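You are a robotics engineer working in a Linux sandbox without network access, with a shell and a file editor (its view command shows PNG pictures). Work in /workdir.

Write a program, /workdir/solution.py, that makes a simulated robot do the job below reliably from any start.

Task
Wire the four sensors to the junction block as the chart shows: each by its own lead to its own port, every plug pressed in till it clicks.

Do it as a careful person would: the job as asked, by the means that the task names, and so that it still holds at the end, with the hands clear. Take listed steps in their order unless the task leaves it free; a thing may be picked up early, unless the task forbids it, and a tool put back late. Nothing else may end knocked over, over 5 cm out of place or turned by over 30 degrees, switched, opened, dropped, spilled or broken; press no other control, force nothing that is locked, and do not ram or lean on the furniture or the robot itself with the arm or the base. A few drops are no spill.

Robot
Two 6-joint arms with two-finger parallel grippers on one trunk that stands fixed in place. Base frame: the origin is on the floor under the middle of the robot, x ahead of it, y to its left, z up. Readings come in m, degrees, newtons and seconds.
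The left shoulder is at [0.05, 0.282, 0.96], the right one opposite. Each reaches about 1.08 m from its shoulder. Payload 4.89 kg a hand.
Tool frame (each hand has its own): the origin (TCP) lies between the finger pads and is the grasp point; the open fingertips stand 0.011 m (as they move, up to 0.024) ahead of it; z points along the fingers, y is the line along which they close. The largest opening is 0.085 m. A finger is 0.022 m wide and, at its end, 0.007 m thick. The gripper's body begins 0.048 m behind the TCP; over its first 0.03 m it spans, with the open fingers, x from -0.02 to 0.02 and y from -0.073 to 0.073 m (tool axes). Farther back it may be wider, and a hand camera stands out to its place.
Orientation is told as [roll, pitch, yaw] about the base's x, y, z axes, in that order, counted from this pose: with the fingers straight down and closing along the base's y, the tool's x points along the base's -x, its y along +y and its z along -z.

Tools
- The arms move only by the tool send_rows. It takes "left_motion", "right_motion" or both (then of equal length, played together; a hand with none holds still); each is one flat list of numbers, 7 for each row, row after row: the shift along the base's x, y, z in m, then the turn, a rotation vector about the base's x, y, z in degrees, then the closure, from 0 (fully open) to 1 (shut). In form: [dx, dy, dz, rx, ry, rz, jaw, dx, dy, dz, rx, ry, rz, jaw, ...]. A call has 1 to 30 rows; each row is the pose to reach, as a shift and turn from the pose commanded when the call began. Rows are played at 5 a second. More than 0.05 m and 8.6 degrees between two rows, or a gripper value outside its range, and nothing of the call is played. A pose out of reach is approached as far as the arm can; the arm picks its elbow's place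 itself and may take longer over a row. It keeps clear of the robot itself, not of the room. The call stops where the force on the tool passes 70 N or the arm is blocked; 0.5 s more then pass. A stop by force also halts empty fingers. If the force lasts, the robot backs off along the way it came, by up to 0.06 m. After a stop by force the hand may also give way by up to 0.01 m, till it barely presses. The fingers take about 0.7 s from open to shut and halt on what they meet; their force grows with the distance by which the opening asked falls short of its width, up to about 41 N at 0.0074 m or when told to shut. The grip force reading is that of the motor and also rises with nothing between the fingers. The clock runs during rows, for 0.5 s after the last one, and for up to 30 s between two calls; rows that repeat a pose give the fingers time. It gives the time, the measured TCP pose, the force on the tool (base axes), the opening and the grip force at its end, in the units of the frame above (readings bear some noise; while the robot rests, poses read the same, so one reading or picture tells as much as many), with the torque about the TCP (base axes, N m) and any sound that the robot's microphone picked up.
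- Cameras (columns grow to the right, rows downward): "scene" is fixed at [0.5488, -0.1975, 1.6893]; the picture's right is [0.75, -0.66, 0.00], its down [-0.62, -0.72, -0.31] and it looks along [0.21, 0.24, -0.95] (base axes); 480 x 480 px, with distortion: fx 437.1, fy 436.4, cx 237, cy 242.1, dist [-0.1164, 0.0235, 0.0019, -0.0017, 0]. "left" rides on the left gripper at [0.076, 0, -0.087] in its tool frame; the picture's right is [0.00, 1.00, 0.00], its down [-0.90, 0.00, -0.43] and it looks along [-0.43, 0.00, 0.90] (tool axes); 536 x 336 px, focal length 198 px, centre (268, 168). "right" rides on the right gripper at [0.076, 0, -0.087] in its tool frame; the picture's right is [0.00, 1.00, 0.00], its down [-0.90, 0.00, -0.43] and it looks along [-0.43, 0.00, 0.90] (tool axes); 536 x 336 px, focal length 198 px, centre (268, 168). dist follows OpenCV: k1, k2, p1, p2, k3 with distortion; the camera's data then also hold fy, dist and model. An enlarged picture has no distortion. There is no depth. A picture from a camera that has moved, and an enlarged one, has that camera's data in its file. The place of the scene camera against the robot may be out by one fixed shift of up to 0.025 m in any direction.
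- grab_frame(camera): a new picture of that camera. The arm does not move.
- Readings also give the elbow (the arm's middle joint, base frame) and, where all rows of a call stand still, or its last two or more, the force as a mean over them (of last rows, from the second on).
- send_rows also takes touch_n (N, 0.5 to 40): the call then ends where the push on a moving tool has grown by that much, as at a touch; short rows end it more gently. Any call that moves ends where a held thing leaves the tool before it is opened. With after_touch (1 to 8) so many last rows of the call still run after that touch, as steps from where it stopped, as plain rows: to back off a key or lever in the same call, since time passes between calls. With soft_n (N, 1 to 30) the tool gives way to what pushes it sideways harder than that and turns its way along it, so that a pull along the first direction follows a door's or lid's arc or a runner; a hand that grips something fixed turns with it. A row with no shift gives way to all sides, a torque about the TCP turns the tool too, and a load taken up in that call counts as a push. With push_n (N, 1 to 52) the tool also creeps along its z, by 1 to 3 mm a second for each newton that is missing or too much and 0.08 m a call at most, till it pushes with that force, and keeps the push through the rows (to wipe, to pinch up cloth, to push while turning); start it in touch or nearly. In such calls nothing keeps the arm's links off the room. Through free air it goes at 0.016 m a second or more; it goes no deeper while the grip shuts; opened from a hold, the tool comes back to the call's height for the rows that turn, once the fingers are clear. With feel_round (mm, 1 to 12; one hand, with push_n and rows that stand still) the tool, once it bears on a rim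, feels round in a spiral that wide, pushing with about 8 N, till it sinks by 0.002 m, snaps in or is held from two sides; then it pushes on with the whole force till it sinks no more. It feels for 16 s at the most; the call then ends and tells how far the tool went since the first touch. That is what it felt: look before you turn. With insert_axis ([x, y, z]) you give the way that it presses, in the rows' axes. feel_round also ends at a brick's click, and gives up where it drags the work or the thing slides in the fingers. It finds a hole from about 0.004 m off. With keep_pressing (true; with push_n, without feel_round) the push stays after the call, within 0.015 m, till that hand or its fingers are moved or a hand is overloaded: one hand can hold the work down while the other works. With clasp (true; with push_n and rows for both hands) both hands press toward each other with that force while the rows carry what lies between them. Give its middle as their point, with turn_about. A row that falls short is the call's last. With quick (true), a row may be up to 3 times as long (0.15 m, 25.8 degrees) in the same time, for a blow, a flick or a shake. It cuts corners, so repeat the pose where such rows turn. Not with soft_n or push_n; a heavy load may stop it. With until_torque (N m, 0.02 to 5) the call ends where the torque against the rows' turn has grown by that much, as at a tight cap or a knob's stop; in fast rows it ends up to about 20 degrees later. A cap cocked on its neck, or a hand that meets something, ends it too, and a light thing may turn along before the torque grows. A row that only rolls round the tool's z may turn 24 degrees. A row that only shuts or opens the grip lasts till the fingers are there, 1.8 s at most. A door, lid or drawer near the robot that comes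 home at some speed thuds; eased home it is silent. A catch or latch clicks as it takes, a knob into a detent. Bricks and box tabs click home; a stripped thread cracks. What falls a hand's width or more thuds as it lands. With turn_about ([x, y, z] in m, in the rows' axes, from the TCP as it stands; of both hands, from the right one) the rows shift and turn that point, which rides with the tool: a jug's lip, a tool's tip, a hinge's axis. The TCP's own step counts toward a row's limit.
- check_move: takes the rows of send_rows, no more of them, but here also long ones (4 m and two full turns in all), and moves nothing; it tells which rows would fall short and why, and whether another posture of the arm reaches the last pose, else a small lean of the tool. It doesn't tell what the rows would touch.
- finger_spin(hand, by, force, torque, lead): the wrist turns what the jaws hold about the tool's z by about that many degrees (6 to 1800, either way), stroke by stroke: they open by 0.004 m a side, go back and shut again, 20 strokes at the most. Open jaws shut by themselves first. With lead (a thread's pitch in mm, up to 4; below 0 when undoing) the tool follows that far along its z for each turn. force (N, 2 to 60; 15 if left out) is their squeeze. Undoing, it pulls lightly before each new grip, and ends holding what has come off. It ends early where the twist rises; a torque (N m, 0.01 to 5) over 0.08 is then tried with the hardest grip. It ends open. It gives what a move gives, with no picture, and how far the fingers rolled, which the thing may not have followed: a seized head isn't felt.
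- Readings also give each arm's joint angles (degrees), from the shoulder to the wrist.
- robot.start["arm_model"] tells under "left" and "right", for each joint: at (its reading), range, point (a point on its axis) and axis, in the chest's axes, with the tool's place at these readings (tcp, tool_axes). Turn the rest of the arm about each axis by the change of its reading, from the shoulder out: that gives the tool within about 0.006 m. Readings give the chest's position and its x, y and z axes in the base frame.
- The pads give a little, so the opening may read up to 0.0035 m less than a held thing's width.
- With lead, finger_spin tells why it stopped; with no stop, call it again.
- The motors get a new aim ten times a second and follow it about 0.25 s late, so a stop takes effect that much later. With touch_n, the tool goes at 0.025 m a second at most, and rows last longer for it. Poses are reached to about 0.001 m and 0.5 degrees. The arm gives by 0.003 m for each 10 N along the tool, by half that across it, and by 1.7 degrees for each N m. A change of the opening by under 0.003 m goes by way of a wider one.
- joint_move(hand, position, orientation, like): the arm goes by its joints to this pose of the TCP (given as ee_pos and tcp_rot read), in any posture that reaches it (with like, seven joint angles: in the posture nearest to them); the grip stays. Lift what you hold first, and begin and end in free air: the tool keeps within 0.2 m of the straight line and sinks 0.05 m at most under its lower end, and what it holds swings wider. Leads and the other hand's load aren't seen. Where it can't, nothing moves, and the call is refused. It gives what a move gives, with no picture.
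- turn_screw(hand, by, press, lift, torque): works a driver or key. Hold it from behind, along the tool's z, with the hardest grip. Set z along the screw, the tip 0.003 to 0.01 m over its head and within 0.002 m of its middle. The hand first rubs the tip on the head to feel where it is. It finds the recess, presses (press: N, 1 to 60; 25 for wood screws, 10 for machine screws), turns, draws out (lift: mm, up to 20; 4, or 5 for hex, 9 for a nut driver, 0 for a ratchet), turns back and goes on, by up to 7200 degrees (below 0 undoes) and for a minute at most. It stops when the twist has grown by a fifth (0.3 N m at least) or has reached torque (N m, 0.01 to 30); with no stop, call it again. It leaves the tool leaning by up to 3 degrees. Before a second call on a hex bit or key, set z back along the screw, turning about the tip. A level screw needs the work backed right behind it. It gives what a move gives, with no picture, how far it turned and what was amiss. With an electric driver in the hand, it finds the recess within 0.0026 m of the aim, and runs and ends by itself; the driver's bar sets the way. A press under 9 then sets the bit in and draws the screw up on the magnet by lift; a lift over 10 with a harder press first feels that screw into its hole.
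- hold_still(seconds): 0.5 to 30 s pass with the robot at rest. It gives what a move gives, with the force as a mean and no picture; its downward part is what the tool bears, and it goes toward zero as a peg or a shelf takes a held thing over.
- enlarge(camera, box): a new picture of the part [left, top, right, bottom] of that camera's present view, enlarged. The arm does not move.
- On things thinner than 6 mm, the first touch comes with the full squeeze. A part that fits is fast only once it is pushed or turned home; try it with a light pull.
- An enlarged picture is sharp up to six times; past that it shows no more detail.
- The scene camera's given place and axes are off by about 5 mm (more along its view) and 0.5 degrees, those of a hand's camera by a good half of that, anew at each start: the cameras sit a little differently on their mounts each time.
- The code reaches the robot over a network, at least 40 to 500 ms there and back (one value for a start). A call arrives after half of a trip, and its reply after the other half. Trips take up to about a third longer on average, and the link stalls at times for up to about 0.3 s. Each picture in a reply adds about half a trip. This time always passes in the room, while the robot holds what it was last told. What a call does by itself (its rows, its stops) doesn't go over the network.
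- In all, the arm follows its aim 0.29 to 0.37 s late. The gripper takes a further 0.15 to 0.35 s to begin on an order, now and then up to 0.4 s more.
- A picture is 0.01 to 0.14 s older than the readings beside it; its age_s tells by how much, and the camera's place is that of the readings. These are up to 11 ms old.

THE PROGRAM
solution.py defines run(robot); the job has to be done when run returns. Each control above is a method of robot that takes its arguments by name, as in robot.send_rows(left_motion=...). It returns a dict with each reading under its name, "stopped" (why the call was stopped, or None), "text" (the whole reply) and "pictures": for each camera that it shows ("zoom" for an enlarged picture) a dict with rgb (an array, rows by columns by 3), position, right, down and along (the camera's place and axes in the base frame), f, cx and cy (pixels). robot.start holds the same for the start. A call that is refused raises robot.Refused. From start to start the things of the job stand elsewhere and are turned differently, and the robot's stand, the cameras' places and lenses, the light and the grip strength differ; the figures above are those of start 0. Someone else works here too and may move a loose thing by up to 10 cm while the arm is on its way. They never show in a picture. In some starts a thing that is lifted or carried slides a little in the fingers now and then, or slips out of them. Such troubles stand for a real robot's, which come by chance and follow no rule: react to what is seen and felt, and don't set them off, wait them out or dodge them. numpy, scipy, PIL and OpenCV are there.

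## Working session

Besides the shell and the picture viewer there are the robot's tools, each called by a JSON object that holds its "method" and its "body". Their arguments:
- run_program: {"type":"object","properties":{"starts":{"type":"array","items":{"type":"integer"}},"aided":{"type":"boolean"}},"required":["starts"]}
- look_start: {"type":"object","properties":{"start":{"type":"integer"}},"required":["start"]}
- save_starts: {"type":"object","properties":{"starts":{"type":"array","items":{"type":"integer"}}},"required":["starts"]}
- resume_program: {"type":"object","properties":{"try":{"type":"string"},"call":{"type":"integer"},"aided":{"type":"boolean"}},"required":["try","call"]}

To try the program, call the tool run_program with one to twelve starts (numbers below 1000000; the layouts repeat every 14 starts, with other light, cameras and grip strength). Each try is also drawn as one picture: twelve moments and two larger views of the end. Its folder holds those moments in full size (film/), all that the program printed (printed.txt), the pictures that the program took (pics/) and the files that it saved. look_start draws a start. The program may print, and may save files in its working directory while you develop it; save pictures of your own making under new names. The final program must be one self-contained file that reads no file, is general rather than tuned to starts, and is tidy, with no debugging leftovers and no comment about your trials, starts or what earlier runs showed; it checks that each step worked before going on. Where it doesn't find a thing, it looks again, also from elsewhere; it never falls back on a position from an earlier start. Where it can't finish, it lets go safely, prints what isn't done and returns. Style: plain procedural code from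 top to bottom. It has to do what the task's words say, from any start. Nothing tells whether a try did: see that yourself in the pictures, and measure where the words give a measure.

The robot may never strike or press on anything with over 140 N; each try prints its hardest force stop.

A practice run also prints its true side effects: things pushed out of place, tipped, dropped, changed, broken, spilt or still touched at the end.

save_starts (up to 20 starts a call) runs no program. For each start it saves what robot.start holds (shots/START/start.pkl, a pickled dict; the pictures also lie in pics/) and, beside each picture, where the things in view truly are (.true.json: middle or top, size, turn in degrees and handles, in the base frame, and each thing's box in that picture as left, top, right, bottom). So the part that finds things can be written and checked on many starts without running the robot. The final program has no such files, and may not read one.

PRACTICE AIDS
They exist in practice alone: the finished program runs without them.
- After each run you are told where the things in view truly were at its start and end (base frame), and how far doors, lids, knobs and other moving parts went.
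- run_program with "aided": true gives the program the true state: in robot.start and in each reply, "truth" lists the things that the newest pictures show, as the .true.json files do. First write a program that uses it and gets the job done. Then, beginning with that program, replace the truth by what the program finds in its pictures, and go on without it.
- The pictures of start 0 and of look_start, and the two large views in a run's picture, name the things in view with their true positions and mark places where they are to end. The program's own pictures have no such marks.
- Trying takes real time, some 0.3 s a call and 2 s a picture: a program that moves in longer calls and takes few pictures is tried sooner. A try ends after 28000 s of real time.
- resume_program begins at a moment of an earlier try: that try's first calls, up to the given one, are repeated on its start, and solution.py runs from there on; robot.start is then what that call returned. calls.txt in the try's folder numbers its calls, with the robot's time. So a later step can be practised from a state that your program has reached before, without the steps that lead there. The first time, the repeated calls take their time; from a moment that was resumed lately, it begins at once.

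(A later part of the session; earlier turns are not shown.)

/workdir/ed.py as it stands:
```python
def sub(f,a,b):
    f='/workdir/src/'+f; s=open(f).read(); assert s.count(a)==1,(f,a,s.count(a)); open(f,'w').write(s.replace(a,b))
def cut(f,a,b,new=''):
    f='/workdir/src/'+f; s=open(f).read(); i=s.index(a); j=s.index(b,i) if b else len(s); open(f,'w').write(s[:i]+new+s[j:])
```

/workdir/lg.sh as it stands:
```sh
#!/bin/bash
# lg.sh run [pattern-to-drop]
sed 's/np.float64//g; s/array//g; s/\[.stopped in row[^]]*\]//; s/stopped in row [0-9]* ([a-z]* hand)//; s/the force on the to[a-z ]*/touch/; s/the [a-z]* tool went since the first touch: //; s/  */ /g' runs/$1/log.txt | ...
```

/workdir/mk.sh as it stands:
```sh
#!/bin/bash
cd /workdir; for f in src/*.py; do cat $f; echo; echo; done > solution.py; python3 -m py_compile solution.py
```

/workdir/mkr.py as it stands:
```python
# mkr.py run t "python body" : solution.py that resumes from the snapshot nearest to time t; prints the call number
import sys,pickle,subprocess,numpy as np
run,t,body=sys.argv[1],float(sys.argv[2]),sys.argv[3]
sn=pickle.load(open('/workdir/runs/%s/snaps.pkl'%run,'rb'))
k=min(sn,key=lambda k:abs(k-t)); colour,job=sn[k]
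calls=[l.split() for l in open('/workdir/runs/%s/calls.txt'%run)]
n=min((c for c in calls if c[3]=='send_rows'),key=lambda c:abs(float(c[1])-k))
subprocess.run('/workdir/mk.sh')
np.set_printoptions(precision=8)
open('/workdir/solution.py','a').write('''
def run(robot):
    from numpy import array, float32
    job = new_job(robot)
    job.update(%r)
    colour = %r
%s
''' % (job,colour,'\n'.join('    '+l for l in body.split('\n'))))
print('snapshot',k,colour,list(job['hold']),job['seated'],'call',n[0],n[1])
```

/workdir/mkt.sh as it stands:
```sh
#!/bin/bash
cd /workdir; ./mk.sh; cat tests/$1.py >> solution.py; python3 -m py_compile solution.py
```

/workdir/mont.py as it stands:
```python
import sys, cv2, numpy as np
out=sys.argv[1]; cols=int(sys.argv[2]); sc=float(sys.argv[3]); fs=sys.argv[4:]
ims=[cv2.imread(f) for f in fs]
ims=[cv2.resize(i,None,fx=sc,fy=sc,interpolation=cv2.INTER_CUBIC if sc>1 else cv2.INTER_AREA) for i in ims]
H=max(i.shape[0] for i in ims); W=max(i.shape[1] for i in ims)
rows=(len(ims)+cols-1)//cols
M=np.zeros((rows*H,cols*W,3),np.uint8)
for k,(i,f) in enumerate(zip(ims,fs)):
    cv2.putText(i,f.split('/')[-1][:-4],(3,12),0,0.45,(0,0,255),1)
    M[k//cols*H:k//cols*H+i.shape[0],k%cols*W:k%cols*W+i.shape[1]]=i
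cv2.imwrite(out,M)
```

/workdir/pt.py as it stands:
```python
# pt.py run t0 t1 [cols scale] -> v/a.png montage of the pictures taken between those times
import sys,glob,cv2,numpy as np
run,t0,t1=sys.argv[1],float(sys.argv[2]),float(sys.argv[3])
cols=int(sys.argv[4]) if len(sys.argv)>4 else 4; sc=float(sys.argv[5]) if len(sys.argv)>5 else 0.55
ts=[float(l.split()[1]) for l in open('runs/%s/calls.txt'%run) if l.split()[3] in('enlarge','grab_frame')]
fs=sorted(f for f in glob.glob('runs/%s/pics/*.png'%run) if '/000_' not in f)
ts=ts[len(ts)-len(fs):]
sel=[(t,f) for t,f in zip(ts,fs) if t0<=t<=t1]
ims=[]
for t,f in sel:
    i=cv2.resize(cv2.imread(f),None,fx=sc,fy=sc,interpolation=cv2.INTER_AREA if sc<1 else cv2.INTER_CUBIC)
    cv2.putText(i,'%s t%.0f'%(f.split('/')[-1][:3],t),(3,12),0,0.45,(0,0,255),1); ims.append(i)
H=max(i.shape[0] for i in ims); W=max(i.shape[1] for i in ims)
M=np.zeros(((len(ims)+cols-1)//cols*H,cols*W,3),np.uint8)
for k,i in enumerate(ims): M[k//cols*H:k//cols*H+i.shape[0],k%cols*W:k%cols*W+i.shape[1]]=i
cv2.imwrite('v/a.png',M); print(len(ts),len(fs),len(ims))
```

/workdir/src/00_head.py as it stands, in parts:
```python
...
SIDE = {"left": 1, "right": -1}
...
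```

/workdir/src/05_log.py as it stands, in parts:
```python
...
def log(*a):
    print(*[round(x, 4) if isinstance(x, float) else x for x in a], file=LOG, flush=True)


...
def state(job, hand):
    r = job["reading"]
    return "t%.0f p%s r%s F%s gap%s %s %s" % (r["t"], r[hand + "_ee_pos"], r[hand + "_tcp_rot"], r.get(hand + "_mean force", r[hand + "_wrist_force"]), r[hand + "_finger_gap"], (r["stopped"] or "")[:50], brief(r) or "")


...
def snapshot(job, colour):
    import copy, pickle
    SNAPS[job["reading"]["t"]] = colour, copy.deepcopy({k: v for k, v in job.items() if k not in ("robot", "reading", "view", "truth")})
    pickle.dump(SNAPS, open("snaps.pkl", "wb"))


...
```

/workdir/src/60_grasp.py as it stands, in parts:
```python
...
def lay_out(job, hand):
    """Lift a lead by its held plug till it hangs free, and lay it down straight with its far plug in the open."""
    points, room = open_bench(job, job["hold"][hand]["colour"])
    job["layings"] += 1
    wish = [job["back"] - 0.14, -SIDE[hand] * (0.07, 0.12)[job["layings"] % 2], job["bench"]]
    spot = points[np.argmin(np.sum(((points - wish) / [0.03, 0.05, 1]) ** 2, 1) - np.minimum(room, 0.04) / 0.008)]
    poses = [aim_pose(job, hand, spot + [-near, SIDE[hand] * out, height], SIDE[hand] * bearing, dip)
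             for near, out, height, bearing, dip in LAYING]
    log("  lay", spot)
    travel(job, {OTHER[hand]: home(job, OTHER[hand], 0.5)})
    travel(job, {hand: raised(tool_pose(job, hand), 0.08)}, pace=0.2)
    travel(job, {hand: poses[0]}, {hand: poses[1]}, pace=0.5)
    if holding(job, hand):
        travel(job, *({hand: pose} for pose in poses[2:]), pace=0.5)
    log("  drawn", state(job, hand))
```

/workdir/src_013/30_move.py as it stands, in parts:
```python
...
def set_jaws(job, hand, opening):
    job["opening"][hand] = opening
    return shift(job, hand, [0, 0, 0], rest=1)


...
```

View /workdir/v/b.png

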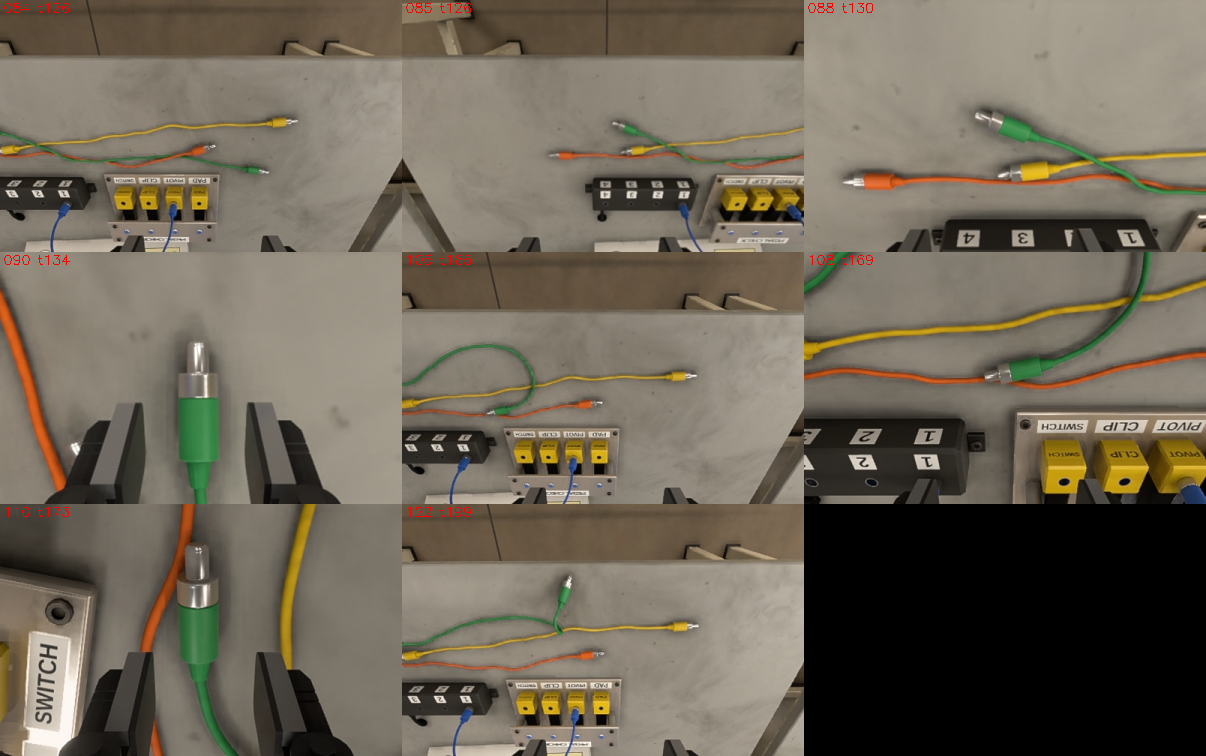

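View /workdir/v/a.png

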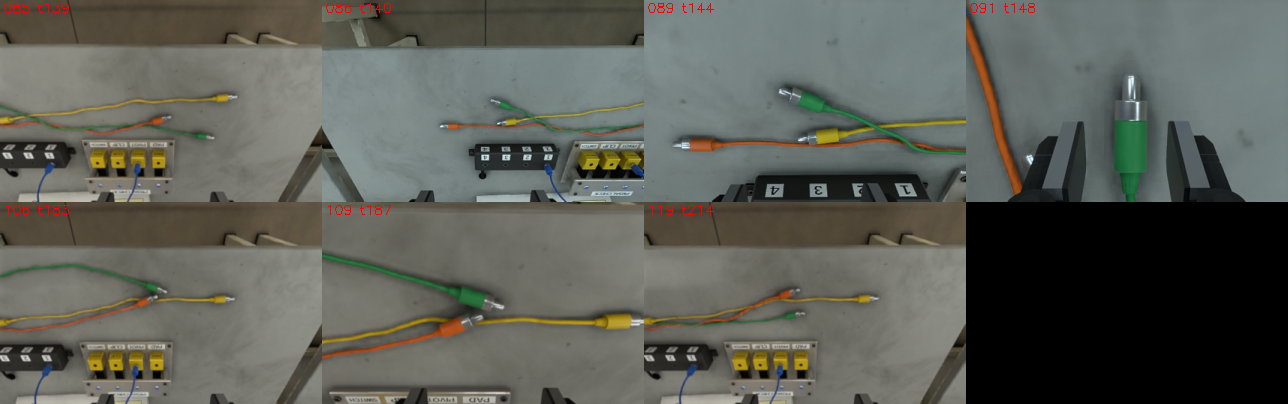

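```bash
cd /workdir && python3 - <<'EOF'
from ed import *
sub('60_grasp.py','''    wish = [job["back"] - 0.14, -SIDE[hand] * (0.07, 0.12)[job["layings"] % 2], job["bench"]]
    spot = points[np.argmin(np.sum(((points - wish) / [0.03, 0.05, 1]) ** 2, 1) - np.minimum(room, 0.04) / 0.008)]
''','''    wish = [job["back"] - 0.14, -SIDE[hand] * (0.05, 0.1)[job["layings"] % 2], job["bench"]]
    cost = np.sum(((points - wish) / [0.03, 0.05, 1]) ** 2, 1) - np.minimum(room, 0.04) / 0.008
    spot = points[np.argmin(np.where(-SIDE[hand] * points[:, 1] < 0.115, cost, np.inf))]
''')
EOF
cat > tests/drop.py <<'EOF'
import sys as _sys
_travel, _run = travel, run
_plan, _count = [], {}


def _drop(job, hand):
    log("===== DROP", hand, state(job, hand))
    set_jaws(job, hand, 0.04)
    set_jaws(job, hand, 0.0)


def travel(job, *stages, **options):
    ok = _travel(job, *stages, **options)
    who = _sys._getframe(1).f_code.co_name
    if who in ("carry", "plug_in") and job["hold"]:
        hand = _sys._getframe(1).f_locals.get("hand") if who == "plug_in" else None
        lead = len({c for c, h in job["seated"] if h == "right"})
        key = (lead, who, hand)
        _count[key] = _count.get(key, 0) + 1
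        for event in list(_plan):
            if event[:4] == (lead, who, hand, _count[key]) and event[4] in job["hold"]:
                _plan.remove(event)
                log("event", event)
                _drop(job, event[4])
                return False
    return ok


def run(robot):
    rng = np.random.default_rng(int(robot.start["pictures"]["scene"]["rgb"].sum()))
    kinds = [("carry", None, 1, "left"), ("carry", None, 1, "right"), ("carry", None, 2, "left"), ("carry", None, 2, "right"),
             ("plug_in", "left", 1, "left"), ("plug_in", "right", 1, "right"), ("plug_in", "right", 1, "right")]
    for lead in (int(rng.integers(0, 2)), int(rng.integers(2, 4))):
        _plan.append((lead, *kinds[rng.integers(len(kinds))]))
    _run(robot)
EOF
./mkt.sh drop
```

```text
(no output)
```

{"method": "run_program", "body": {"starts": [14,15,16,31,18,48,35,37,24,25,40,27], "aided": true}}

```text
start 14: the program ran to its end; ended at 718 s after 310 calls; force stops 0; side effects: sl green lead a on the floor; sl green lead b on the floor; picture: runs/023_start14/film.png
truly, at the start (base frame, m): yellow lead middle [0.736, -0.018, 0.744]; yellow plug middle [0.722, 0.242, 0.747], turned 54.0 degrees; yellow plug middle [0.726, -0.277, 0.747], turned 50.0 degrees; blue lead middle [0.625, -0.013, 0.743]; blue plug middle [0.629, 0.247, 0.747], turned 55.0 degrees; blue plug middle [0.622, -0.273, 0.747], turned 35.0 degrees; orange lead middle [0.708, 0.07, 0.745]; orange plug middle [0.745, 0.326, 0.747], turned -1.0 degrees; orange plug middle [0.633, -0.179, 0.748], turned -180.0 degrees; green lead middle [0.681, 0.011, 0.744]; green plug middle [0.693, 0.269, 0.747], turned 172.0 degrees; green plug middle [0.705, -0.248, 0.747],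 turned 8.0 degrees
truly, at the end (base frame, m): yellow lead middle [0.839, 0.024, 0.896]; yellow plug middle [0.834, 0.213, 0.803], turned 4.0 degrees; yellow plug middle [0.835, -0.161, 0.803], turned 175.0 degrees; blue lead middle [0.861, 0.055, 0.932]; blue plug middle [0.835, 0.161, 0.803], turned 0.0 degrees; blue plug middle [0.835, -0.057, 0.803], turned 178.0 degrees; orange lead middle [0.839, -0.054, 0.917]; orange plug middle [0.835, 0.109, 0.803], turned -172.0 degrees; orange plug middle [0.836, -0.213, 0.803], turned -7.0 degrees; green lead middle [0.534, -0.439, 0.005]; green plug middle [0.577, -0.577, 0.008], turned 127.0 degrees; green plug middle [0.327, -0.462, 0.008], turned 154.0 degrees
Not done: the green lead is not plugged into the sensors.
Not done: the green lead is not plugged into the block.

start 15: the program ran to its end; ended at 580 s after 254 calls; force stops 0; side effects: none; picture: runs/023_start15/film.png
truly, at the start (base frame, m): yellow lead middle [0.66, 0.126, 0.743]; yellow plug middle [0.666, 0.386, 0.747], turned 53.0 degrees; yellow plug middle [0.654, -0.133, 0.747], turned 49.0 degrees; blue lead middle [0.633, -0.065, 0.743]; blue plug middle [0.626, 0.195, 0.747], turned 57.0 degrees; blue plug middle [0.641, -0.325, 0.747], turned 38.0 degrees; orange lead middle [0.737, 0.13, 0.743]; orange plug middle [0.726, 0.39, 0.747], turned 46.0 degrees; orange plug middle [0.748, -0.13, 0.747], turned 52.0 degrees; green lead middle [0.677, 0.019, 0.743]; green plug middle [0.676, 0.279, 0.747], turned 49.0 degrees; green plug middle [0.679, -0.241, 0.747], turned 47.0 degrees
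truly, at the end (base frame, m): yellow lead middle [0.86, 0.028, 0.893]; yellow plug middle [0.835, 0.213, 0.803], turned -2.0 degrees; yellow plug middle [0.836, -0.161, 0.803], turned -178.0 degrees; blue lead middle [0.895, 0.012, 0.878]; blue plug middle [0.835, 0.161, 0.803], turned -1.0 degrees; blue plug middle [0.835, -0.057, 0.803], turned -163.0 degrees; orange lead middle [0.902, -0.045, 0.874]; orange plug middle [0.835, 0.109, 0.803], turned 2.0 degrees; orange plug middle [0.836, -0.213, 0.803], turned -178.0 degrees; green lead middle [0.853, -0.035, 0.936]; green plug middle [0.836, 0.057, 0.803], turned -2.0 degrees; green plug middle [0.835, -0.109, 0.803], turned 180.0 degrees

start 16: the program ran to its end; ended at 559 s after 284 calls; force stops 0; side effects: none; picture: runs/023_start16/film.png
truly, at the start (base frame, m): yellow lead middle [0.777, -0.045, 0.743]; yellow plug middle [0.775, 0.215, 0.747], turned 55.0 degrees; yellow plug middle [0.778, -0.305, 0.747], turned 51.0 degrees; blue lead middle [0.671, -0.096, 0.743]; blue plug middle [0.66, 0.163, 0.747], turned 57.0 degrees; blue plug middle [0.681, -0.356, 0.747], turned 38.0 degrees; orange lead middle [0.811, 0.046, 0.743]; orange plug middle [0.812, 0.306, 0.747], turned 43.0 degrees; orange plug middle [0.81, -0.214, 0.747], turned 50.0 degrees; green lead middle [0.741, 0.015, 0.743]; green plug middle [0.74, 0.275, 0.747], turned 49.0 degrees; green plug middle [0.743, -0.245, 0.747], turned 47.0 degrees
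truly, at the end (base frame, m): yellow lead middle [0.928, -0.027, 0.88]; yellow plug middle [0.885, 0.163, 0.803], turned 0.0 degrees; yellow plug middle [0.885, -0.211, 0.803], turned 176.0 degrees; blue lead middle [0.948, 0.036, 0.863]; blue plug middle [0.885, 0.111, 0.803], turned 1.0 degrees; blue plug middle [0.885, -0.107, 0.803], turned 178.0 degrees; orange lead middle [0.908, -0.1, 0.911]; orange plug middle [0.885, 0.058, 0.803], turned 2.0 degrees; orange plug middle [0.886, -0.263, 0.803], turned 179.0 degrees; green lead middle [0.954, -0.093, 0.904]; green plug middle [0.885, 0.007, 0.803], turned 2.0 degrees; green plug middle [0.885, -0.159, 0.803], turned 179.0 degrees

start 31: the program ran to its end; ended at 688 s after 297 calls; force stops 0; side effects: none; picture: runs/023_start31/film.png
truly, at the start (base frame, m): yellow lead middle [0.82, 0.09, 0.744]; yellow plug middle [0.853, 0.346, 0.747], turned 49.0 degrees; yellow plug middle [0.759, -0.16, 0.748], turned -105.0 degrees; blue lead middle [0.675, -0.022, 0.743]; blue plug middle [0.674, 0.238, 0.747], turned 55.0 degrees; blue plug middle [0.675, -0.282, 0.747], turned 36.0 degrees; orange lead middle [0.791, -0.027, 0.743]; orange plug middle [0.798, 0.228, 0.747], turned 17.0 degrees; orange plug middle [0.799, -0.279, 0.747], turned 22.0 degrees; green lead middle [0.723, 0.044, 0.743]; green plug middle [0.728, 0.304, 0.747], turned 48.0 degrees; green plug middle [0.718, -0.216, 0.747], turned 46.0 degrees
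truly, at the end (base frame, m): yellow lead middle [0.929, 0.019, 0.847]; yellow plug middle [0.885, 0.213, 0.803], turned 1.0 degrees; yellow plug middle [0.885, -0.161, 0.803], turned 171.0 degrees; blue lead middle [0.915, 0.047, 0.929]; blue plug middle [0.885, 0.16, 0.803], turned 1.0 degrees; blue plug middle [0.885, -0.057, 0.803], turned 180.0 degrees; orange lead middle [0.902, -0.049, 0.912]; orange plug middle [0.885, 0.109, 0.803], turned -1.0 degrees; orange plug middle [0.885, -0.213, 0.803], turned 177.0 degrees; green lead middle [0.968, -0.014, 0.88]; green plug middle [0.885, 0.057, 0.803], turned 9.0 degrees; green plug middle [0.885, -0.109, 0.803], turned 176.0 degrees

start 18: the program ran to its end; ended at 578 s after 264 calls; force stops 0; side effects: none; picture: runs/023_start18/film.png
truly, at the start (base frame, m): yellow lead middle [0.729, -0.087, 0.744]; yellow plug middle [0.73, 0.173, 0.747], turned 52.0 degrees; yellow plug middle [0.715, -0.346, 0.747], turned 62.0 degrees; blue lead middle [0.683, 0.071, 0.743]; blue plug middle [0.743, 0.324, 0.747], turned 46.0 degrees; blue plug middle [0.624, -0.182, 0.747], turned 25.0 degrees; orange lead middle [0.762, -0.045, 0.744]; orange plug middle [0.759, 0.214, 0.747], turned 2.0 degrees; orange plug middle [0.741, -0.302, 0.747], turned 167.0 degrees; green lead middle [0.731, -0.149, 0.743]; green plug middle [0.68, 0.1, 0.748], turned -87.0 degrees; green plug middle [0.784, -0.399, 0.747], turned 95.0 degrees
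truly, at the end (base frame, m): yellow lead middle [0.877, -0.03, 0.872]; yellow plug middle [0.835, 0.163, 0.803], turned 0.0 degrees; yellow plug middle [0.836, -0.211, 0.803], turned 175.0 degrees; blue lead middle [0.9, 0.013, 0.906]; blue plug middle [0.835, 0.111, 0.803], turned 0.0 degrees; blue plug middle [0.836, -0.108, 0.803], turned 180.0 degrees; orange lead middle [0.882, -0.102, 0.892]; orange plug middle [0.835, 0.058, 0.803], turned 5.0 degrees; orange plug middle [0.835, -0.263, 0.803], turned 172.0 degrees; green lead middle [0.901, -0.084, 0.904]; green plug middle [0.835, 0.007, 0.803], turned 15.0 degrees; green plug middle [0.835, -0.16, 0.803], turned 176.0 degrees

start 48: the program ran to its end; ended at 567 s after 243 calls; force stops 0; side effects: none; picture: runs/023_start48/film.png
truly, at the start (base frame, m): yellow lead middle [0.715, 0.039, 0.743]; yellow plug middle [0.715, 0.299, 0.748], turned -177.0 degrees; yellow plug middle [0.718, -0.22, 0.747], turned 27.0 degrees; blue lead middle [0.612, 0.07, 0.743]; blue plug middle [0.61, 0.33, 0.747], turned 55.0 degrees; blue plug middle [0.614, -0.189, 0.747], turned 37.0 degrees; orange lead middle [0.722, 0.132, 0.743]; orange plug middle [0.689, 0.39, 0.747], turned 48.0 degrees; orange plug middle [0.751, -0.127, 0.747], turned 62.0 degrees; green lead middle [0.679, 0.056, 0.743]; green plug middle [0.682, 0.316, 0.747], turned 49.0 degrees; green plug middle [0.677, -0.204, 0.747], turned 47.0 degrees
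truly, at the end (base frame, m): yellow lead middle [0.868, 0.081, 0.887]; yellow plug middle [0.835, 0.263, 0.803], turned -4.0 degrees; yellow plug middle [0.835, -0.111, 0.803], turned 179.0 degrees; blue lead middle [0.905, 0.106, 0.902]; blue plug middle [0.836, 0.211, 0.803], turned 0.0 degrees; blue plug middle [0.835, -0.007, 0.803], turned -178.0 degrees; orange lead middle [0.889, -0.002, 0.888]; orange plug middle [0.836, 0.159, 0.803], turned -8.0 degrees; orange plug middle [0.835, -0.163, 0.803], turned 178.0 degrees; green lead middle [0.848, 0.015, 0.936]; green plug middle [0.835, 0.107, 0.803], turned -1.0 degrees; green plug middle [0.835, -0.059, 0.803], turned -179.0 degrees

start 35: the program ran to its end; ended at 1300 s after 538 calls; force stops 1, the hardest at 71 N; side effects: none; picture: runs/023_start35/film.png
truly, at the start (base frame, m): yellow lead middle [0.742, 0.121, 0.744]; yellow plug middle [0.725, 0.38, 0.747], turned -178.0 degrees; yellow plug middle [0.748, -0.137, 0.747], turned -2.0 degrees; blue lead middle [0.704, -0.05, 0.746]; blue plug middle [0.677, 0.208, 0.747], turned -2.0 degrees; blue plug middle [0.742, -0.307, 0.747], turned -174.0 degrees; orange lead middle [0.821, 0.164, 0.743]; orange plug middle [0.837, 0.423, 0.747], turned 39.0 degrees; orange plug middle [0.809, -0.096, 0.747], turned 46.0 degrees; green lead middle [0.708, 0.01, 0.743]; green plug middle [0.758, 0.262, 0.747], turned 36.0 degrees; green plug middle [0.722, -0.245, 0.747], turned 69.0 degrees
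truly, at the end (base frame, m): yellow lead middle [0.891, 0.074, 0.899]; yellow plug middle [0.885, 0.263, 0.803], turned -31.0 degrees; yellow plug middle [0.885, -0.111, 0.803], turned -148.0 degrees; blue lead middle [0.866, 0.054, 0.808]; blue plug middle [0.885, 0.21, 0.803], turned 104.0 degrees; blue plug middle [0.885, -0.007, 0.803], turned 35.0 degrees; orange lead middle [0.81, -0.106, 0.775]; orange plug middle [0.756, 0.06, 0.748], turned 89.0 degrees; orange plug middle [0.884, -0.163, 0.806], turned -177.0 degrees; green lead middle [0.755, -0.362, 0.753]; green plug middle [0.847, -0.207, 0.752], turned 20.0 degrees
Not done: the orange lead is not plugged into the sensors.
Not done: the green lead is not plugged into the sensors.
Not done: the green lead is not plugged into the block.

start 37: the program ran to its end; ended at 635 s after 273 calls; force stops 0; side effects: none; picture: runs/023_start37/film.png
truly, at the start (base frame, m): yellow lead middle [0.753, -0.242, 0.744]; yellow plug middle [0.724, 0.016, 0.747], turned 46.0 degrees; yellow plug middle [0.808, -0.496, 0.747], turned 68.0 degrees; blue lead middle [0.621, -0.207, 0.743]; blue plug middle [0.614, 0.053, 0.747], turned 57.0 degrees; blue plug middle [0.629, -0.466, 0.747], turned 38.0 degrees; orange lead middle [0.764, -0.125, 0.743]; orange plug middle [0.767, 0.135, 0.747], turned 44.0 degrees; orange plug middle [0.751, -0.385, 0.747], turned 51.0 degrees; green lead middle [0.683, -0.112, 0.743]; green plug middle [0.673, 0.148, 0.747], turned 51.0 degrees; green plug middle [0.693, -0.371, 0.747], turned 49.0 degrees
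truly, at the end (base frame, m): yellow lead middle [0.878, -0.125, 0.876]; yellow plug middle [0.834, 0.062, 0.803], turned 1.0 degrees; yellow plug middle [0.836, -0.311, 0.803], turned -179.0 degrees; blue lead middle [0.864, -0.094, 0.932]; blue plug middle [0.835, 0.011, 0.803], turned -4.0 degrees; blue plug middle [0.835, -0.207, 0.803], turned 179.0 degrees; orange lead middle [0.855, -0.212, 0.908]; orange plug middle [0.835, -0.041, 0.803], turned 1.0 degrees; orange plug middle [0.836, -0.363, 0.803], turned 109.0 degrees; green lead middle [0.874, -0.186, 0.928]; green plug middle [0.835, -0.093, 0.803], turned -2.0 degrees; green plug middle [0.835, -0.259, 0.803], turned -180.0 degrees

start 24: the program ran to its end; ended at 652 s after 271 calls; force stops 0; side effects: none; picture: runs/023_start24/film.png
truly, at the start (base frame, m): yellow lead middle [0.765, -0.025, 0.743]; yellow plug middle [0.822, 0.227, 0.747], turned 28.0 degrees; yellow plug middle [0.716, -0.279, 0.747], turned 39.0 degrees; blue lead middle [0.683, -0.267, 0.743]; blue plug middle [0.642, -0.01, 0.747], turned 64.0 degrees; blue plug middle [0.725, -0.524, 0.747], turned 45.0 degrees; orange lead middle [0.769, -0.193, 0.744]; orange plug middle [0.744, 0.064, 0.747], turned -3.0 degrees; orange plug middle [0.774, -0.453, 0.747], turned 66.0 degrees; green lead middle [0.644, -0.094, 0.743]; green plug middle [0.621, 0.165, 0.747], turned 54.0 degrees; green plug middle [0.666, -0.353, 0.747], turned 52.0 degrees
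truly, at the end (base frame, m): yellow lead middle [0.852, -0.126, 0.896]; yellow plug middle [0.835, 0.063, 0.803], turned 3.0 degrees; yellow plug middle [0.836, -0.311, 0.803], turned 177.0 degrees; blue lead middle [0.911, -0.1, 0.887]; blue plug middle [0.835, 0.011, 0.803], turned 4.0 degrees; blue plug middle [0.835, -0.207, 0.803], turned 173.0 degrees; orange lead middle [0.875, -0.199, 0.897]; orange plug middle [0.835, -0.041, 0.803], turned 10.0 degrees; orange plug middle [0.836, -0.363, 0.803], turned 173.0 degrees; green lead middle [0.921, -0.173, 0.868]; green plug middle [0.835, -0.093, 0.803], turned -5.0 degrees; green plug middle [0.835, -0.259, 0.803], turned -171.0 degrees

start 25: the program ran to its end; ended at 629 s after 254 calls; force stops 0; side effects: none; picture: runs/023_start25/film.png
truly, at the start (base frame, m): yellow lead middle [0.708, -0.107, 0.745]; yellow plug middle [0.709, 0.131, 0.747], turned -28.0 degrees; yellow plug middle [0.714, -0.345, 0.747], turned 156.0 degrees; blue lead middle [0.718, -0.022, 0.743]; blue plug middle [0.735, 0.237, 0.747], turned 53.0 degrees; blue plug middle [0.696, -0.28, 0.747], turned 36.0 degrees; orange lead middle [0.75, -0.103, 0.743]; orange plug middle [0.747, 0.157, 0.747], turned 43.0 degrees; orange plug middle [0.753, -0.363, 0.747], turned 54.0 degrees; green lead middle [0.656, -0.068, 0.743]; green plug middle [0.665, 0.192, 0.747], turned 47.0 degrees; green plug middle [0.647, -0.327, 0.747], turned 45.0 degrees
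truly, at the end (base frame, m): yellow lead middle [0.876, -0.074, 0.88]; yellow plug middle [0.835, 0.113, 0.803], turned 4.0 degrees; yellow plug middle [0.835, -0.261, 0.803], turned -178.0 degrees; blue lead middle [0.904, -0.041, 0.899]; blue plug middle [0.835, 0.061, 0.803], turned -4.0 degrees; blue plug middle [0.835, -0.157, 0.803], turned -174.0 degrees; orange lead middle [0.884, -0.138, 0.889]; orange plug middle [0.835, 0.009, 0.803], turned 3.0 degrees; orange plug middle [0.835, -0.313, 0.803], turned -180.0 degrees; green lead middle [0.92, -0.131, 0.867]; green plug middle [0.835, -0.043, 0.803], turned 0.0 degrees; green plug middle [0.835, -0.209, 0.803], turned -180.0 degrees

start 40: the program ran to its end; ended at 606 s after 257 calls; force stops 0; side effects: none; picture: runs/023_start40/film.png
truly, at the start (base frame, m): yellow lead middle [0.774, -0.051, 0.743]; yellow plug middle [0.773, 0.209, 0.747], turned 55.0 degrees; yellow plug middle [0.776, -0.311, 0.747], turned 51.0 degrees; blue lead middle [0.681, -0.057, 0.743]; blue plug middle [0.69, 0.203, 0.747], turned 53.0 degrees; blue plug middle [0.671, -0.317, 0.747], turned 34.0 degrees; orange lead middle [0.804, 0.049, 0.743]; orange plug middle [0.801, 0.309, 0.747], turned 44.0 degrees; orange plug middle [0.807, -0.211, 0.747], turned 50.0 degrees; green lead middle [0.723, -0.031, 0.743]; green plug middle [0.728, 0.229, 0.747], turned 48.0 degrees; green plug middle [0.718, -0.291, 0.747], turned 45.0 degrees
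truly, at the end (base frame, m): yellow lead middle [0.929, -0.021, 0.871]; yellow plug middle [0.885, 0.162, 0.803], turned -1.0 degrees; yellow plug middle [0.885, -0.211, 0.803], turned -178.0 degrees; blue lead middle [0.933, 0.005, 0.922]; blue plug middle [0.886, 0.111, 0.803], turned 3.0 degrees; blue plug middle [0.885, -0.107, 0.803], turned -179.0 degrees; orange lead middle [0.922, -0.092, 0.905]; orange plug middle [0.886, 0.059, 0.803], turned -1.0 degrees; orange plug middle [0.886, -0.264, 0.803], turned -180.0 degrees; green lead middle [0.946, -0.086, 0.914]; green plug middle [0.886, 0.007, 0.803], turned -1.0 degrees; green plug middle [0.885, -0.16, 0.803], turned -177.0 degrees

start 27: the program ran to its end; ended at 706 s after 314 calls; force stops 0; side effects: none; picture: runs/023_start27/film.png
truly, at the start (base frame, m): yellow lead middle [0.799, 0.033, 0.745]; yellow plug middle [0.76, 0.284, 0.747], turned 25.0 degrees; yellow plug middle [0.773, -0.225, 0.747], turned 175.0 degrees; blue lead middle [0.683, 0.108, 0.743]; blue plug middle [0.678, 0.368, 0.747], turned 56.0 degrees; blue plug middle [0.688, -0.152, 0.747], turned 37.0 degrees; orange lead middle [0.819, 0.06, 0.743]; orange plug middle [0.815, 0.32, 0.747], turned 43.0 degrees; orange plug middle [0.832, -0.199, 0.747], turned 54.0 degrees; green lead middle [0.79, -0.049, 0.743]; green plug middle [0.741, 0.206, 0.747], turned 54.0 degrees; green plug middle [0.835, -0.304, 0.747], turned 57.0 degrees
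truly, at the end (base frame, m): yellow lead middle [0.927, 0.07, 0.872]; yellow plug middle [0.885, 0.262, 0.803], turned 34.0 degrees; yellow plug middle [0.885, -0.111, 0.803], turned 144.0 degrees; blue lead middle [0.913, 0.086, 0.822]; blue plug middle [0.885, 0.211, 0.803], turned -2.0 degrees; blue plug middle [0.885, -0.008, 0.803], turned 177.0 degrees; orange lead middle [0.935, 0.002, 0.89]; orange plug middle [0.885, 0.158, 0.803], turned 2.0 degrees; orange plug middle [0.885, -0.163, 0.803], turned 180.0 degrees; green lead middle [0.929, -0.011, 0.848]; green plug middle [0.885, 0.107, 0.803], turned 1.0 degrees; green plug middle [0.885, -0.059, 0.803], turned 141.0 degrees
```

```bash
cd /workdir && python3 sm.py 023 14 35 | cut -c1-330; ./lg.sh 023_start14 '^ (told|travel: :|both|see|hold|stands|touch|press|feel|down)' | sed -n '/===== green/,/===== yellow/p' | grep -v -E "^(yellow|orange|blue|edge)" | head -40 | cut -c1-150
```

```text
023_start14:
  blue: L-held R-held press press
  green: R-held L-held
  DROP left t200 p[0.8156, 0.057, 0.8437] r[-0.4, -59.6, 0.0] F[-0.8, 0.1, -0.5] gap0.0149: GAP0.0 GAP0.0 drawn drawn drawn drawn setdown
  yellow: R-held L-held feel press feel press
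  orange: L-held R-held press press
  stand yL -0.0/0.94 oL 0.2/1.00 bL 0.2/1.00 yR -0.4/1.00 oR 0.3/1.00 bR -0.1/1.00
  green:
  stand yL -0.0/0.91 oL 0.1/1.00 bL 0.2/1.00 yR -0.5/1.00 oR 0.1/1.00 bR -0.4/1.00
  green:
  stand yL 0.0/0.88 oL 0.1/1.00 bL 0.2/1.00 yR -0.4/1.00 oR 0.2/1.00 bR 0.2/0.97
  PRINTED Not done: the green lead is not plugged into the sensors.
Not done: the green lead is not plugged into the block.
023_start35:
  yellow: L-held R-held feel press SLID[2.1, 0.3, -1.4] t1 press
  blue: L-held R-held
  DROP left t186 p[0.8624, 0.2102, 0.8462] r[0.3, -60.2, -0.6] F[-0.1, 0.8, 0.2] gap0.0148: GAP0.0024 GAP0.0024 STOP[stopped in row 10 (left hand): the held thing left the tool; the commanded pose is] POP/THUD drawn drawn drawn L-held press SLID[5.9, 0.1, 8.8] t18 feel setdown (move) R-held setdown R-held feel setdown
  green: L-held R-held press feel press
  orange: L-held drawn R-held SLID[0.2, 0.2, 0.7] t5 feel press press
  stand yL -0.5/0.94 oL 0.2/0.97 gL -0.4/0.94 bL -0.1/0.97 yR -0.8/1.00 oR -0.4/1.00 gR -0.3/0.91
  blue: R-held
  DROP right t730 p[0.8716, -0.009, 0.8444] r[0.1, -59.8, -0.2] F[-0.7, 0.0, 0.3] gap0.0147: GAP0.0 GAP0.0 R-cramped drawn (move) R-missed R-missed drawn STOP[ ['right hand out of reach, approached as far as the arm can: row 5 (row 5: joint ] R-cramped drawn R-held press SLID[1.2, -0.6, -6.2] t8 feel press? setdown STOP[stopped 
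  stand yL -0.2/1.00 oL 0.0/1.00 gL 0.0/0.00 bL -0.0/0.97 gL 0.0/0.00 GAP0.0 yR -0.9/0.84 oR -0.9/1.00 gR 5.1/0.97 bR -0.9/1.00 gR 5.1/0.66 feel press? setdown
  green: R-missed R-missed L-missed R-missed STOP[ ['left hand out of reach, approached as far as the arm can: row 6 (row 6: the arm] (move) L-missed R-held drawn STOP[ ['left hand out of reach, approached as far as the arm can: row 3 (row 3: joint 3] L-cramped drawn STOP[ ['left hand out of reach, approached as far as the arm c
  stand yL 0.0/0.97 oL 0.5/0.06 bL -0.0/0.91 oL 1.8/0.06 GAP0.0 yR -0.7/1.00 oR 1.5/1.00 bR -0.7/1.00
  PRINTED Not done: the orange lead is not plugged into the sensors.
Not done: the green lead is not plugged into the sensors.
Not done: the green lead is not plugged into the block.
===== green
 near [ 0.705 -0.2531 0.7457] [ 0.1827 -0.9821 -0.0456] 1.0 miss[ 0.9 0.8 -2. ]
 plan True 0.023 0.0033 [100.5354 27.3877 0. ]
 right held
 near [0.694 0.2751 0.7471] [ 0.1284 0.9912 -0.0329] 1.0 miss[ 1.2 0.1 -0.7]
 plan True 0.023 0.0029 [-97.3798 28.1127 0. ]
 left held
event (1, 'plug_in', 'left', 1, 'left')
===== DROP left t200 p[0.8156, 0.057, 0.8437] r[-0.4, -59.6, 0.0] F[-0.8, 0.1, -0.5] gap0.0149 
 gap left 0.0
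 gap left 0.0
 lay [0.6856 0.1102 0.7456]
 drawn t232 p[0.6858, -0.3921, 0.7952] r[0.0, 30.3, 90.1] F[-1.1, 0.5, 0.2] gap0.0149 
 lay [0.6756 0.0552 0.7456]
 drawn t264 p[0.6762, -0.4465, 0.7913] r[0.1, 30.4, 89.7] F[-0.1, 0.2, -0.4] gap0.0149 
 lay [0.6856 0.1102 0.7456]
 drawn t297 p[0.6847, -0.3918, 0.7945] r[0.0, 30.5, 89.4] F[-0.3, 0.4, 0.7] gap0.0149 
 lay [0.6756 0.0552 0.7456]
 drawn t330 p[0.6776, -0.4477, 0.795] r[0.2, 30.1, 89.7] F[-0.3, 0.7, -0.6] gap0.0149 
 spot [ 0.6756 -0.5598 0.7456] 0.0 0.4451 0.0
 set down t342 p[0.6774, -0.5517, 0.7683] r[-0.3, 30.1, 89.9] F[-0.1, 0.2, -0.4] gap0.0149 
===== yellow
===== green
green 0 [] []
===== green
```

```bash
cd /workdir && python3 pt.py 023_start14 195 350 3 0.7; awk '$2=="g" && $1>190 && $1<350' runs/023_start14/truth.txt | tr '\n' ';' | cut -c1-1200
```

```text
103 103 8
235.1 g 0.582 -0.265 0.409 9;235.1 g 0.686 -0.405 0.775 90;238.9 g 0.576 -0.255 0.409 7;238.9 g 0.686 -0.405 0.775 90;267.4 g 0.561 -0.308 0.401 5;267.4 g 0.676 -0.46 0.772 90;270.8 g 0.557 -0.309 0.401 4;270.8 g 0.676 -0.459 0.772 90;299.8 g 0.557 -0.261 0.405 4;299.8 g 0.685 -0.405 0.775 90;303.4 g 0.557 -0.26 0.405 4;303.4 g 0.684 -0.405 0.775 90;332.3 g 0.502 -0.331 0.403 9;332.3 g 0.678 -0.46 0.775 90;349.5 g 0.577 -0.577 0.008 90;349.5 g 0.327 -0.462 0.008 90;349.5 g 0.577 -0.577 0.008 90;349.5 g 0.327 -0.462 0.008 90;
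```

View /workdir/v/a.png

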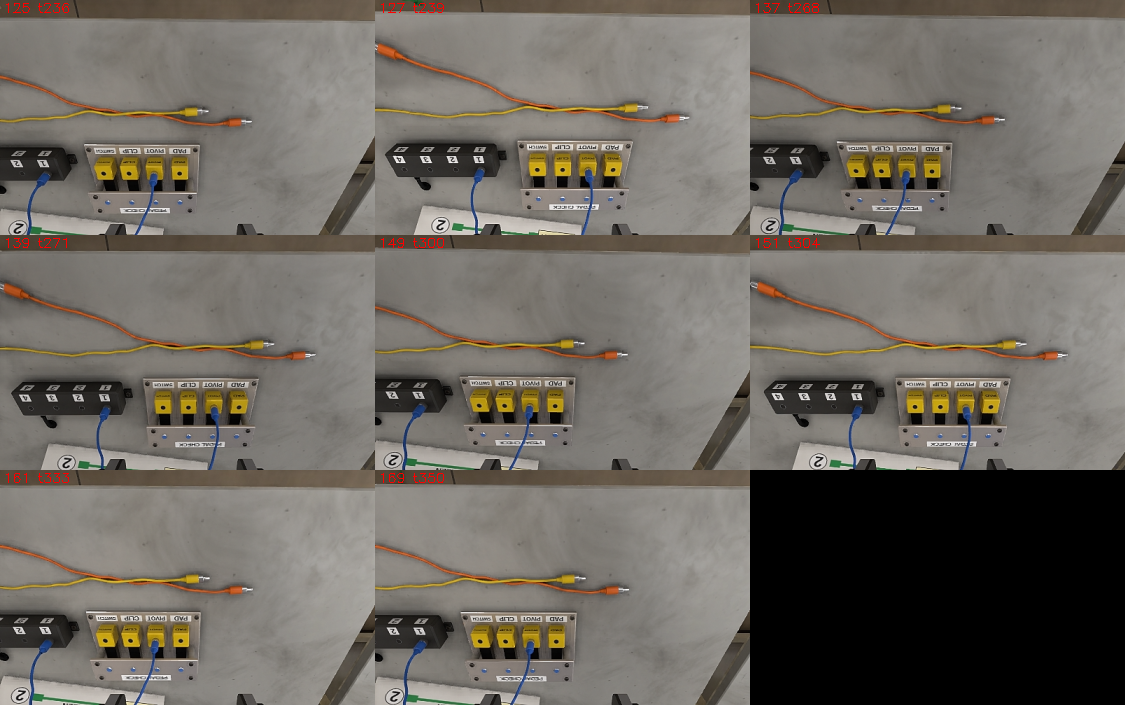

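```bash
cd /workdir && ls runs/023_start14/film/; python3 mont.py v/a.png 3 0.9 $(ls runs/023_start14/film/* | sed -n '4,6p')
```

```text
00_0s.png
01_30s.png
02_64s.png
03_101s.png
04_131s.png
05_170s.png
06_219s.png
07_276s.png
08_350s.png
09_493s.png
10_609s.png
11_718s.png
```

View /workdir/v/a.png

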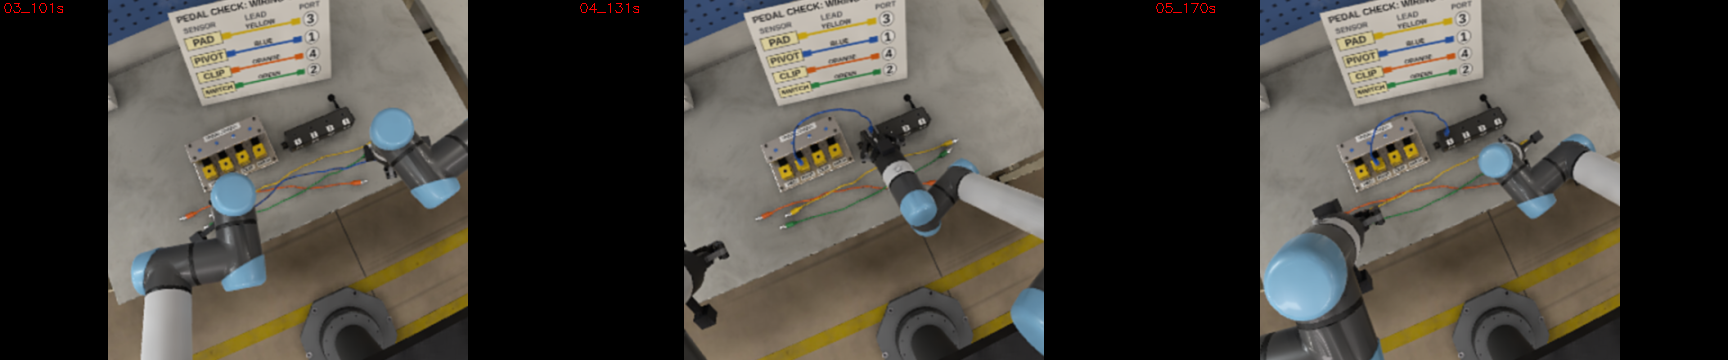

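```bash
cd /workdir && python3 - <<'EOF'
import cv2,numpy as np
ims=[cv2.resize(cv2.imread('runs/023_start14/film/'+f)[:,120:520],None,fx=1.5,fy=1.5,interpolation=cv2.INTER_CUBIC) for f in ('06_219s.png','07_276s.png')]
cv2.imwrite('v/a.png',np.hstack(ims))
EOF
sed -n '/^1[0-2][0-9] /p' runs/023_start14/calls.txt | awk '{printf "%s:%s:%s ",$1,$2,substr($4,1,1)}'
```

```text
100:239.4:e 101:243.8:s 102:247.1:s 103:252.9:s 104:255.2:s 105:261.1:s 106:264.5:s 107:267.4:s 108:267.9:e 109:270.8:s 110:271.3:e 111:275.6:s 112:278.9:s 113:284.7:s 114:287.6:s 115:293.5:s 116:296.9:s 117:299.8:s 118:300.3:e 119:303.4:s 120:304.1:e 121:308.6:s 122:311.9:s 123:317.9:s 124:320.1:s 125:326.2:s 126:329.6:s 127:332.3:s 128:332.8:e 129:336.5:s 
```

View /workdir/v/a.png

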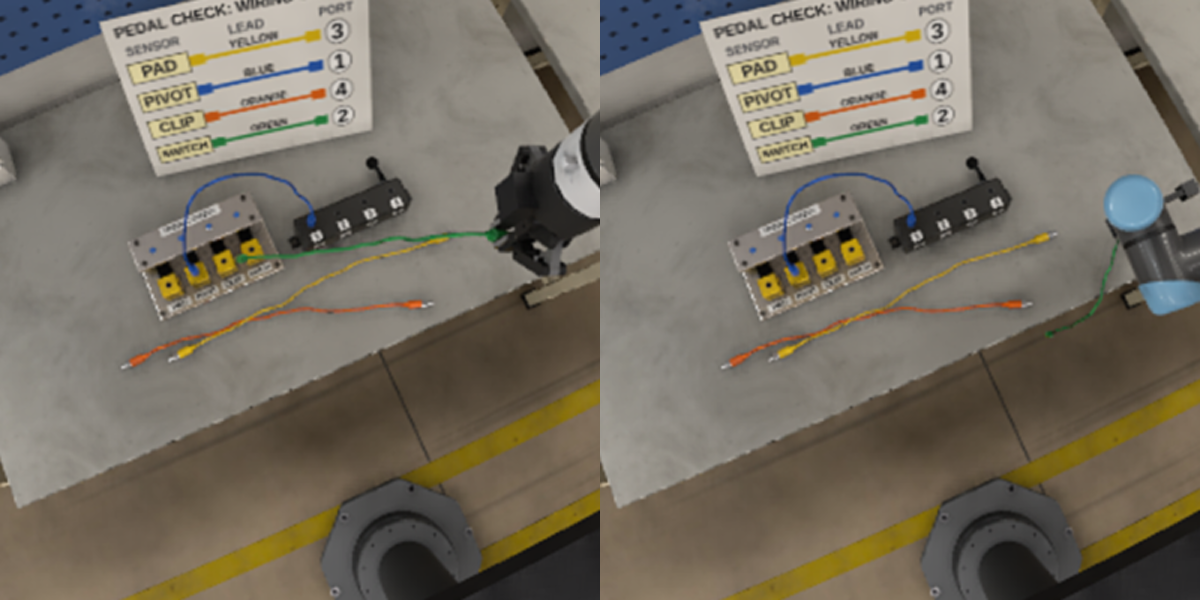

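```bash
cd /workdir && python3 mkr.py 023_start14 239 '
hand = "right"
spot = np.array([0.6756, 0.0552, 0.7456])
peek(job)
for rep in range(2):
    poses = [aim_pose(job, hand, spot + [-near, SIDE[hand] * out, height], SIDE[hand] * bearing, dip) for near, out, height, bearing, dip in LAYING]
    travel(job, {OTHER[hand]: home(job, OTHER[hand], 0.5)})
    travel(job, {hand: raised(tool_pose(job, hand), 0.08)}, pace=0.2)
    for pose in poses:
        travel(job, {hand: pose}, pace=0.5)
        peek(job); peek(job)
        if pose is poses[1] and rep == 1:
            for h in (0.03, 0.06, 0.09, 0.12):
                travel(job, {hand: raised(pose, h)}, pace=0.5)
                peek(job); peek(job)
'
```

```text
snapshot 238.9 green ['right'] {('blue', 'left'), ('blue', 'right')} call 99 238.9
```

{"method": "resume_program", "body": {"try": "023_start14", "call": 99, "aided": true}}

```text
start 14: the program crashed; ended at 233 s after 0 calls; force stops 0; side effects: sl green lead b is still touched; picture: runs/024_start14/film.png
truly, at the start (base frame, m): yellow lead middle [0.736, -0.018, 0.744]; yellow plug middle [0.722, 0.242, 0.747], turned 54.0 degrees; yellow plug middle [0.726, -0.277, 0.747], turned 50.0 degrees; blue lead middle [0.625, -0.013, 0.743]; blue plug middle [0.629, 0.247, 0.747], turned 55.0 degrees; blue plug middle [0.622, -0.273, 0.747], turned 35.0 degrees; orange lead middle [0.708, 0.07, 0.745]; orange plug middle [0.745, 0.326, 0.747], turned -1.0 degrees; orange plug middle [0.633, -0.179, 0.748], turned -180.0 degrees; green lead middle [0.681, 0.011, 0.744]; green plug middle [0.693, 0.269, 0.747], turned 172.0 degrees; green plug middle [0.705, -0.248, 0.747], turned 8.0 degrees
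truly, at the end (base frame, m): yellow lead middle [0.737, -0.018, 0.744]; yellow plug middle [0.724, 0.242, 0.748], turned 47.0 degrees; yellow plug middle [0.727, -0.278, 0.748], turned 63.0 degrees; blue lead middle [0.859, 0.056, 0.933]; blue plug middle [0.836, 0.161, 0.803], turned -1.0 degrees; blue plug middle [0.835, -0.057, 0.803], turned 178.0 degrees; orange lead middle [0.724, 0.067, 0.744]; orange plug middle [0.75, 0.326, 0.748], turned -171.0 degrees; orange plug middle [0.684, -0.191, 0.748], turned 176.0 degrees; green lead middle [0.696, -0.153, 0.75]; green plug middle [0.707, 0.106, 0.748], turned 172.0 degrees; green plug middle [0.686, -0.408, 0.775], turned 2.0 degrees
Traceback (most recent call last):
  File "solution.py", line 1203, in run
     1.29554806e-04,  6.85695763e-04])}, 'gain': {'left': array([0.9144827 , 0.94042546, 0.9749999 ], dtype=float32), 'right': array([0.8134969 , 0.88399994, 0.98222214], dtype=float32)}, 'fixture': {'left': {'middle': array([0.83569215, 0.13473641, 0.78839385]), 'yaw': np.float64(-0.1369577999981376)}, 'right': {'middle': array([ 0.83559852, -0.13442818,  0.78884952]), 'yaw': np.float64(-0.08711886037153585)}}, 'labels': {'left': [array([-0.01568043, -0.0156804 , -0.01568034, ..., -0.0156804 ,
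                                                                                                                                                                                                                                                                                                                                                                                                                                                    ~~~~~^^^^^^^^^^^^^^^^^^^^^^^^^^^^^^^^^^^^^^^^^^^^^^^^^^^^^^^^^^
TypeError: array() got an unexpected keyword argument 'shape'
```

```bash
cd /workdir && sed -i 's/colour,job=sn\[k\]/colour,job=sn[k]; job.pop("labels",None)/' mkr.py && sed -i 's/("robot", "reading", "view", "truth")/("robot", "reading", "view", "truth", "labels")/' src/05_log.py && python3 mkr.py 023_start14 239 '
hand = "right"
def far():
    note_truth(job, job["robot"].grab_frame(camera="scene"))
    return sorted([t["centre"] for t in job["truth"] if t["name"] == "green plug"], key=lambda c: c[2])
for rep, spot in enumerate(([0.5, 0.0552, 0.7456], [0.6756, 0.0552, 0.7456], [0.6756, 0.0552, 0.7456])):
    spot = np.array(spot)
    poses = [aim_pose(job, hand, spot + [-near + (0.17 if rep == 0 and k > 3 else 0), SIDE[hand] * out, height], SIDE[hand] * bearing, dip) for k, (near, out, height, bearing, dip) in enumerate(LAYING)]
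    travel(job, {OTHER[hand]: home(job, OTHER[hand], 0.5)})
    travel(job, {hand: raised(tool_pose(job, hand), 0.08)}, pace=0.2)
    for k, pose in enumerate(poses):
        travel(job, {hand: pose}, pace=0.5)
        if rep or k == 5:
            log(rep, k, far(), far()[0])
        if k == 1 and rep == 2:
            for h in (0.03, 0.06, 0.09, 0.12):
                travel(job, {hand: raised(pose, h)}, pace=0.5)
                log(h, far(), far()[0])
'
```

```text
snapshot 238.9 green ['right'] {('blue', 'right'), ('blue', 'left')} call 99 238.9
```

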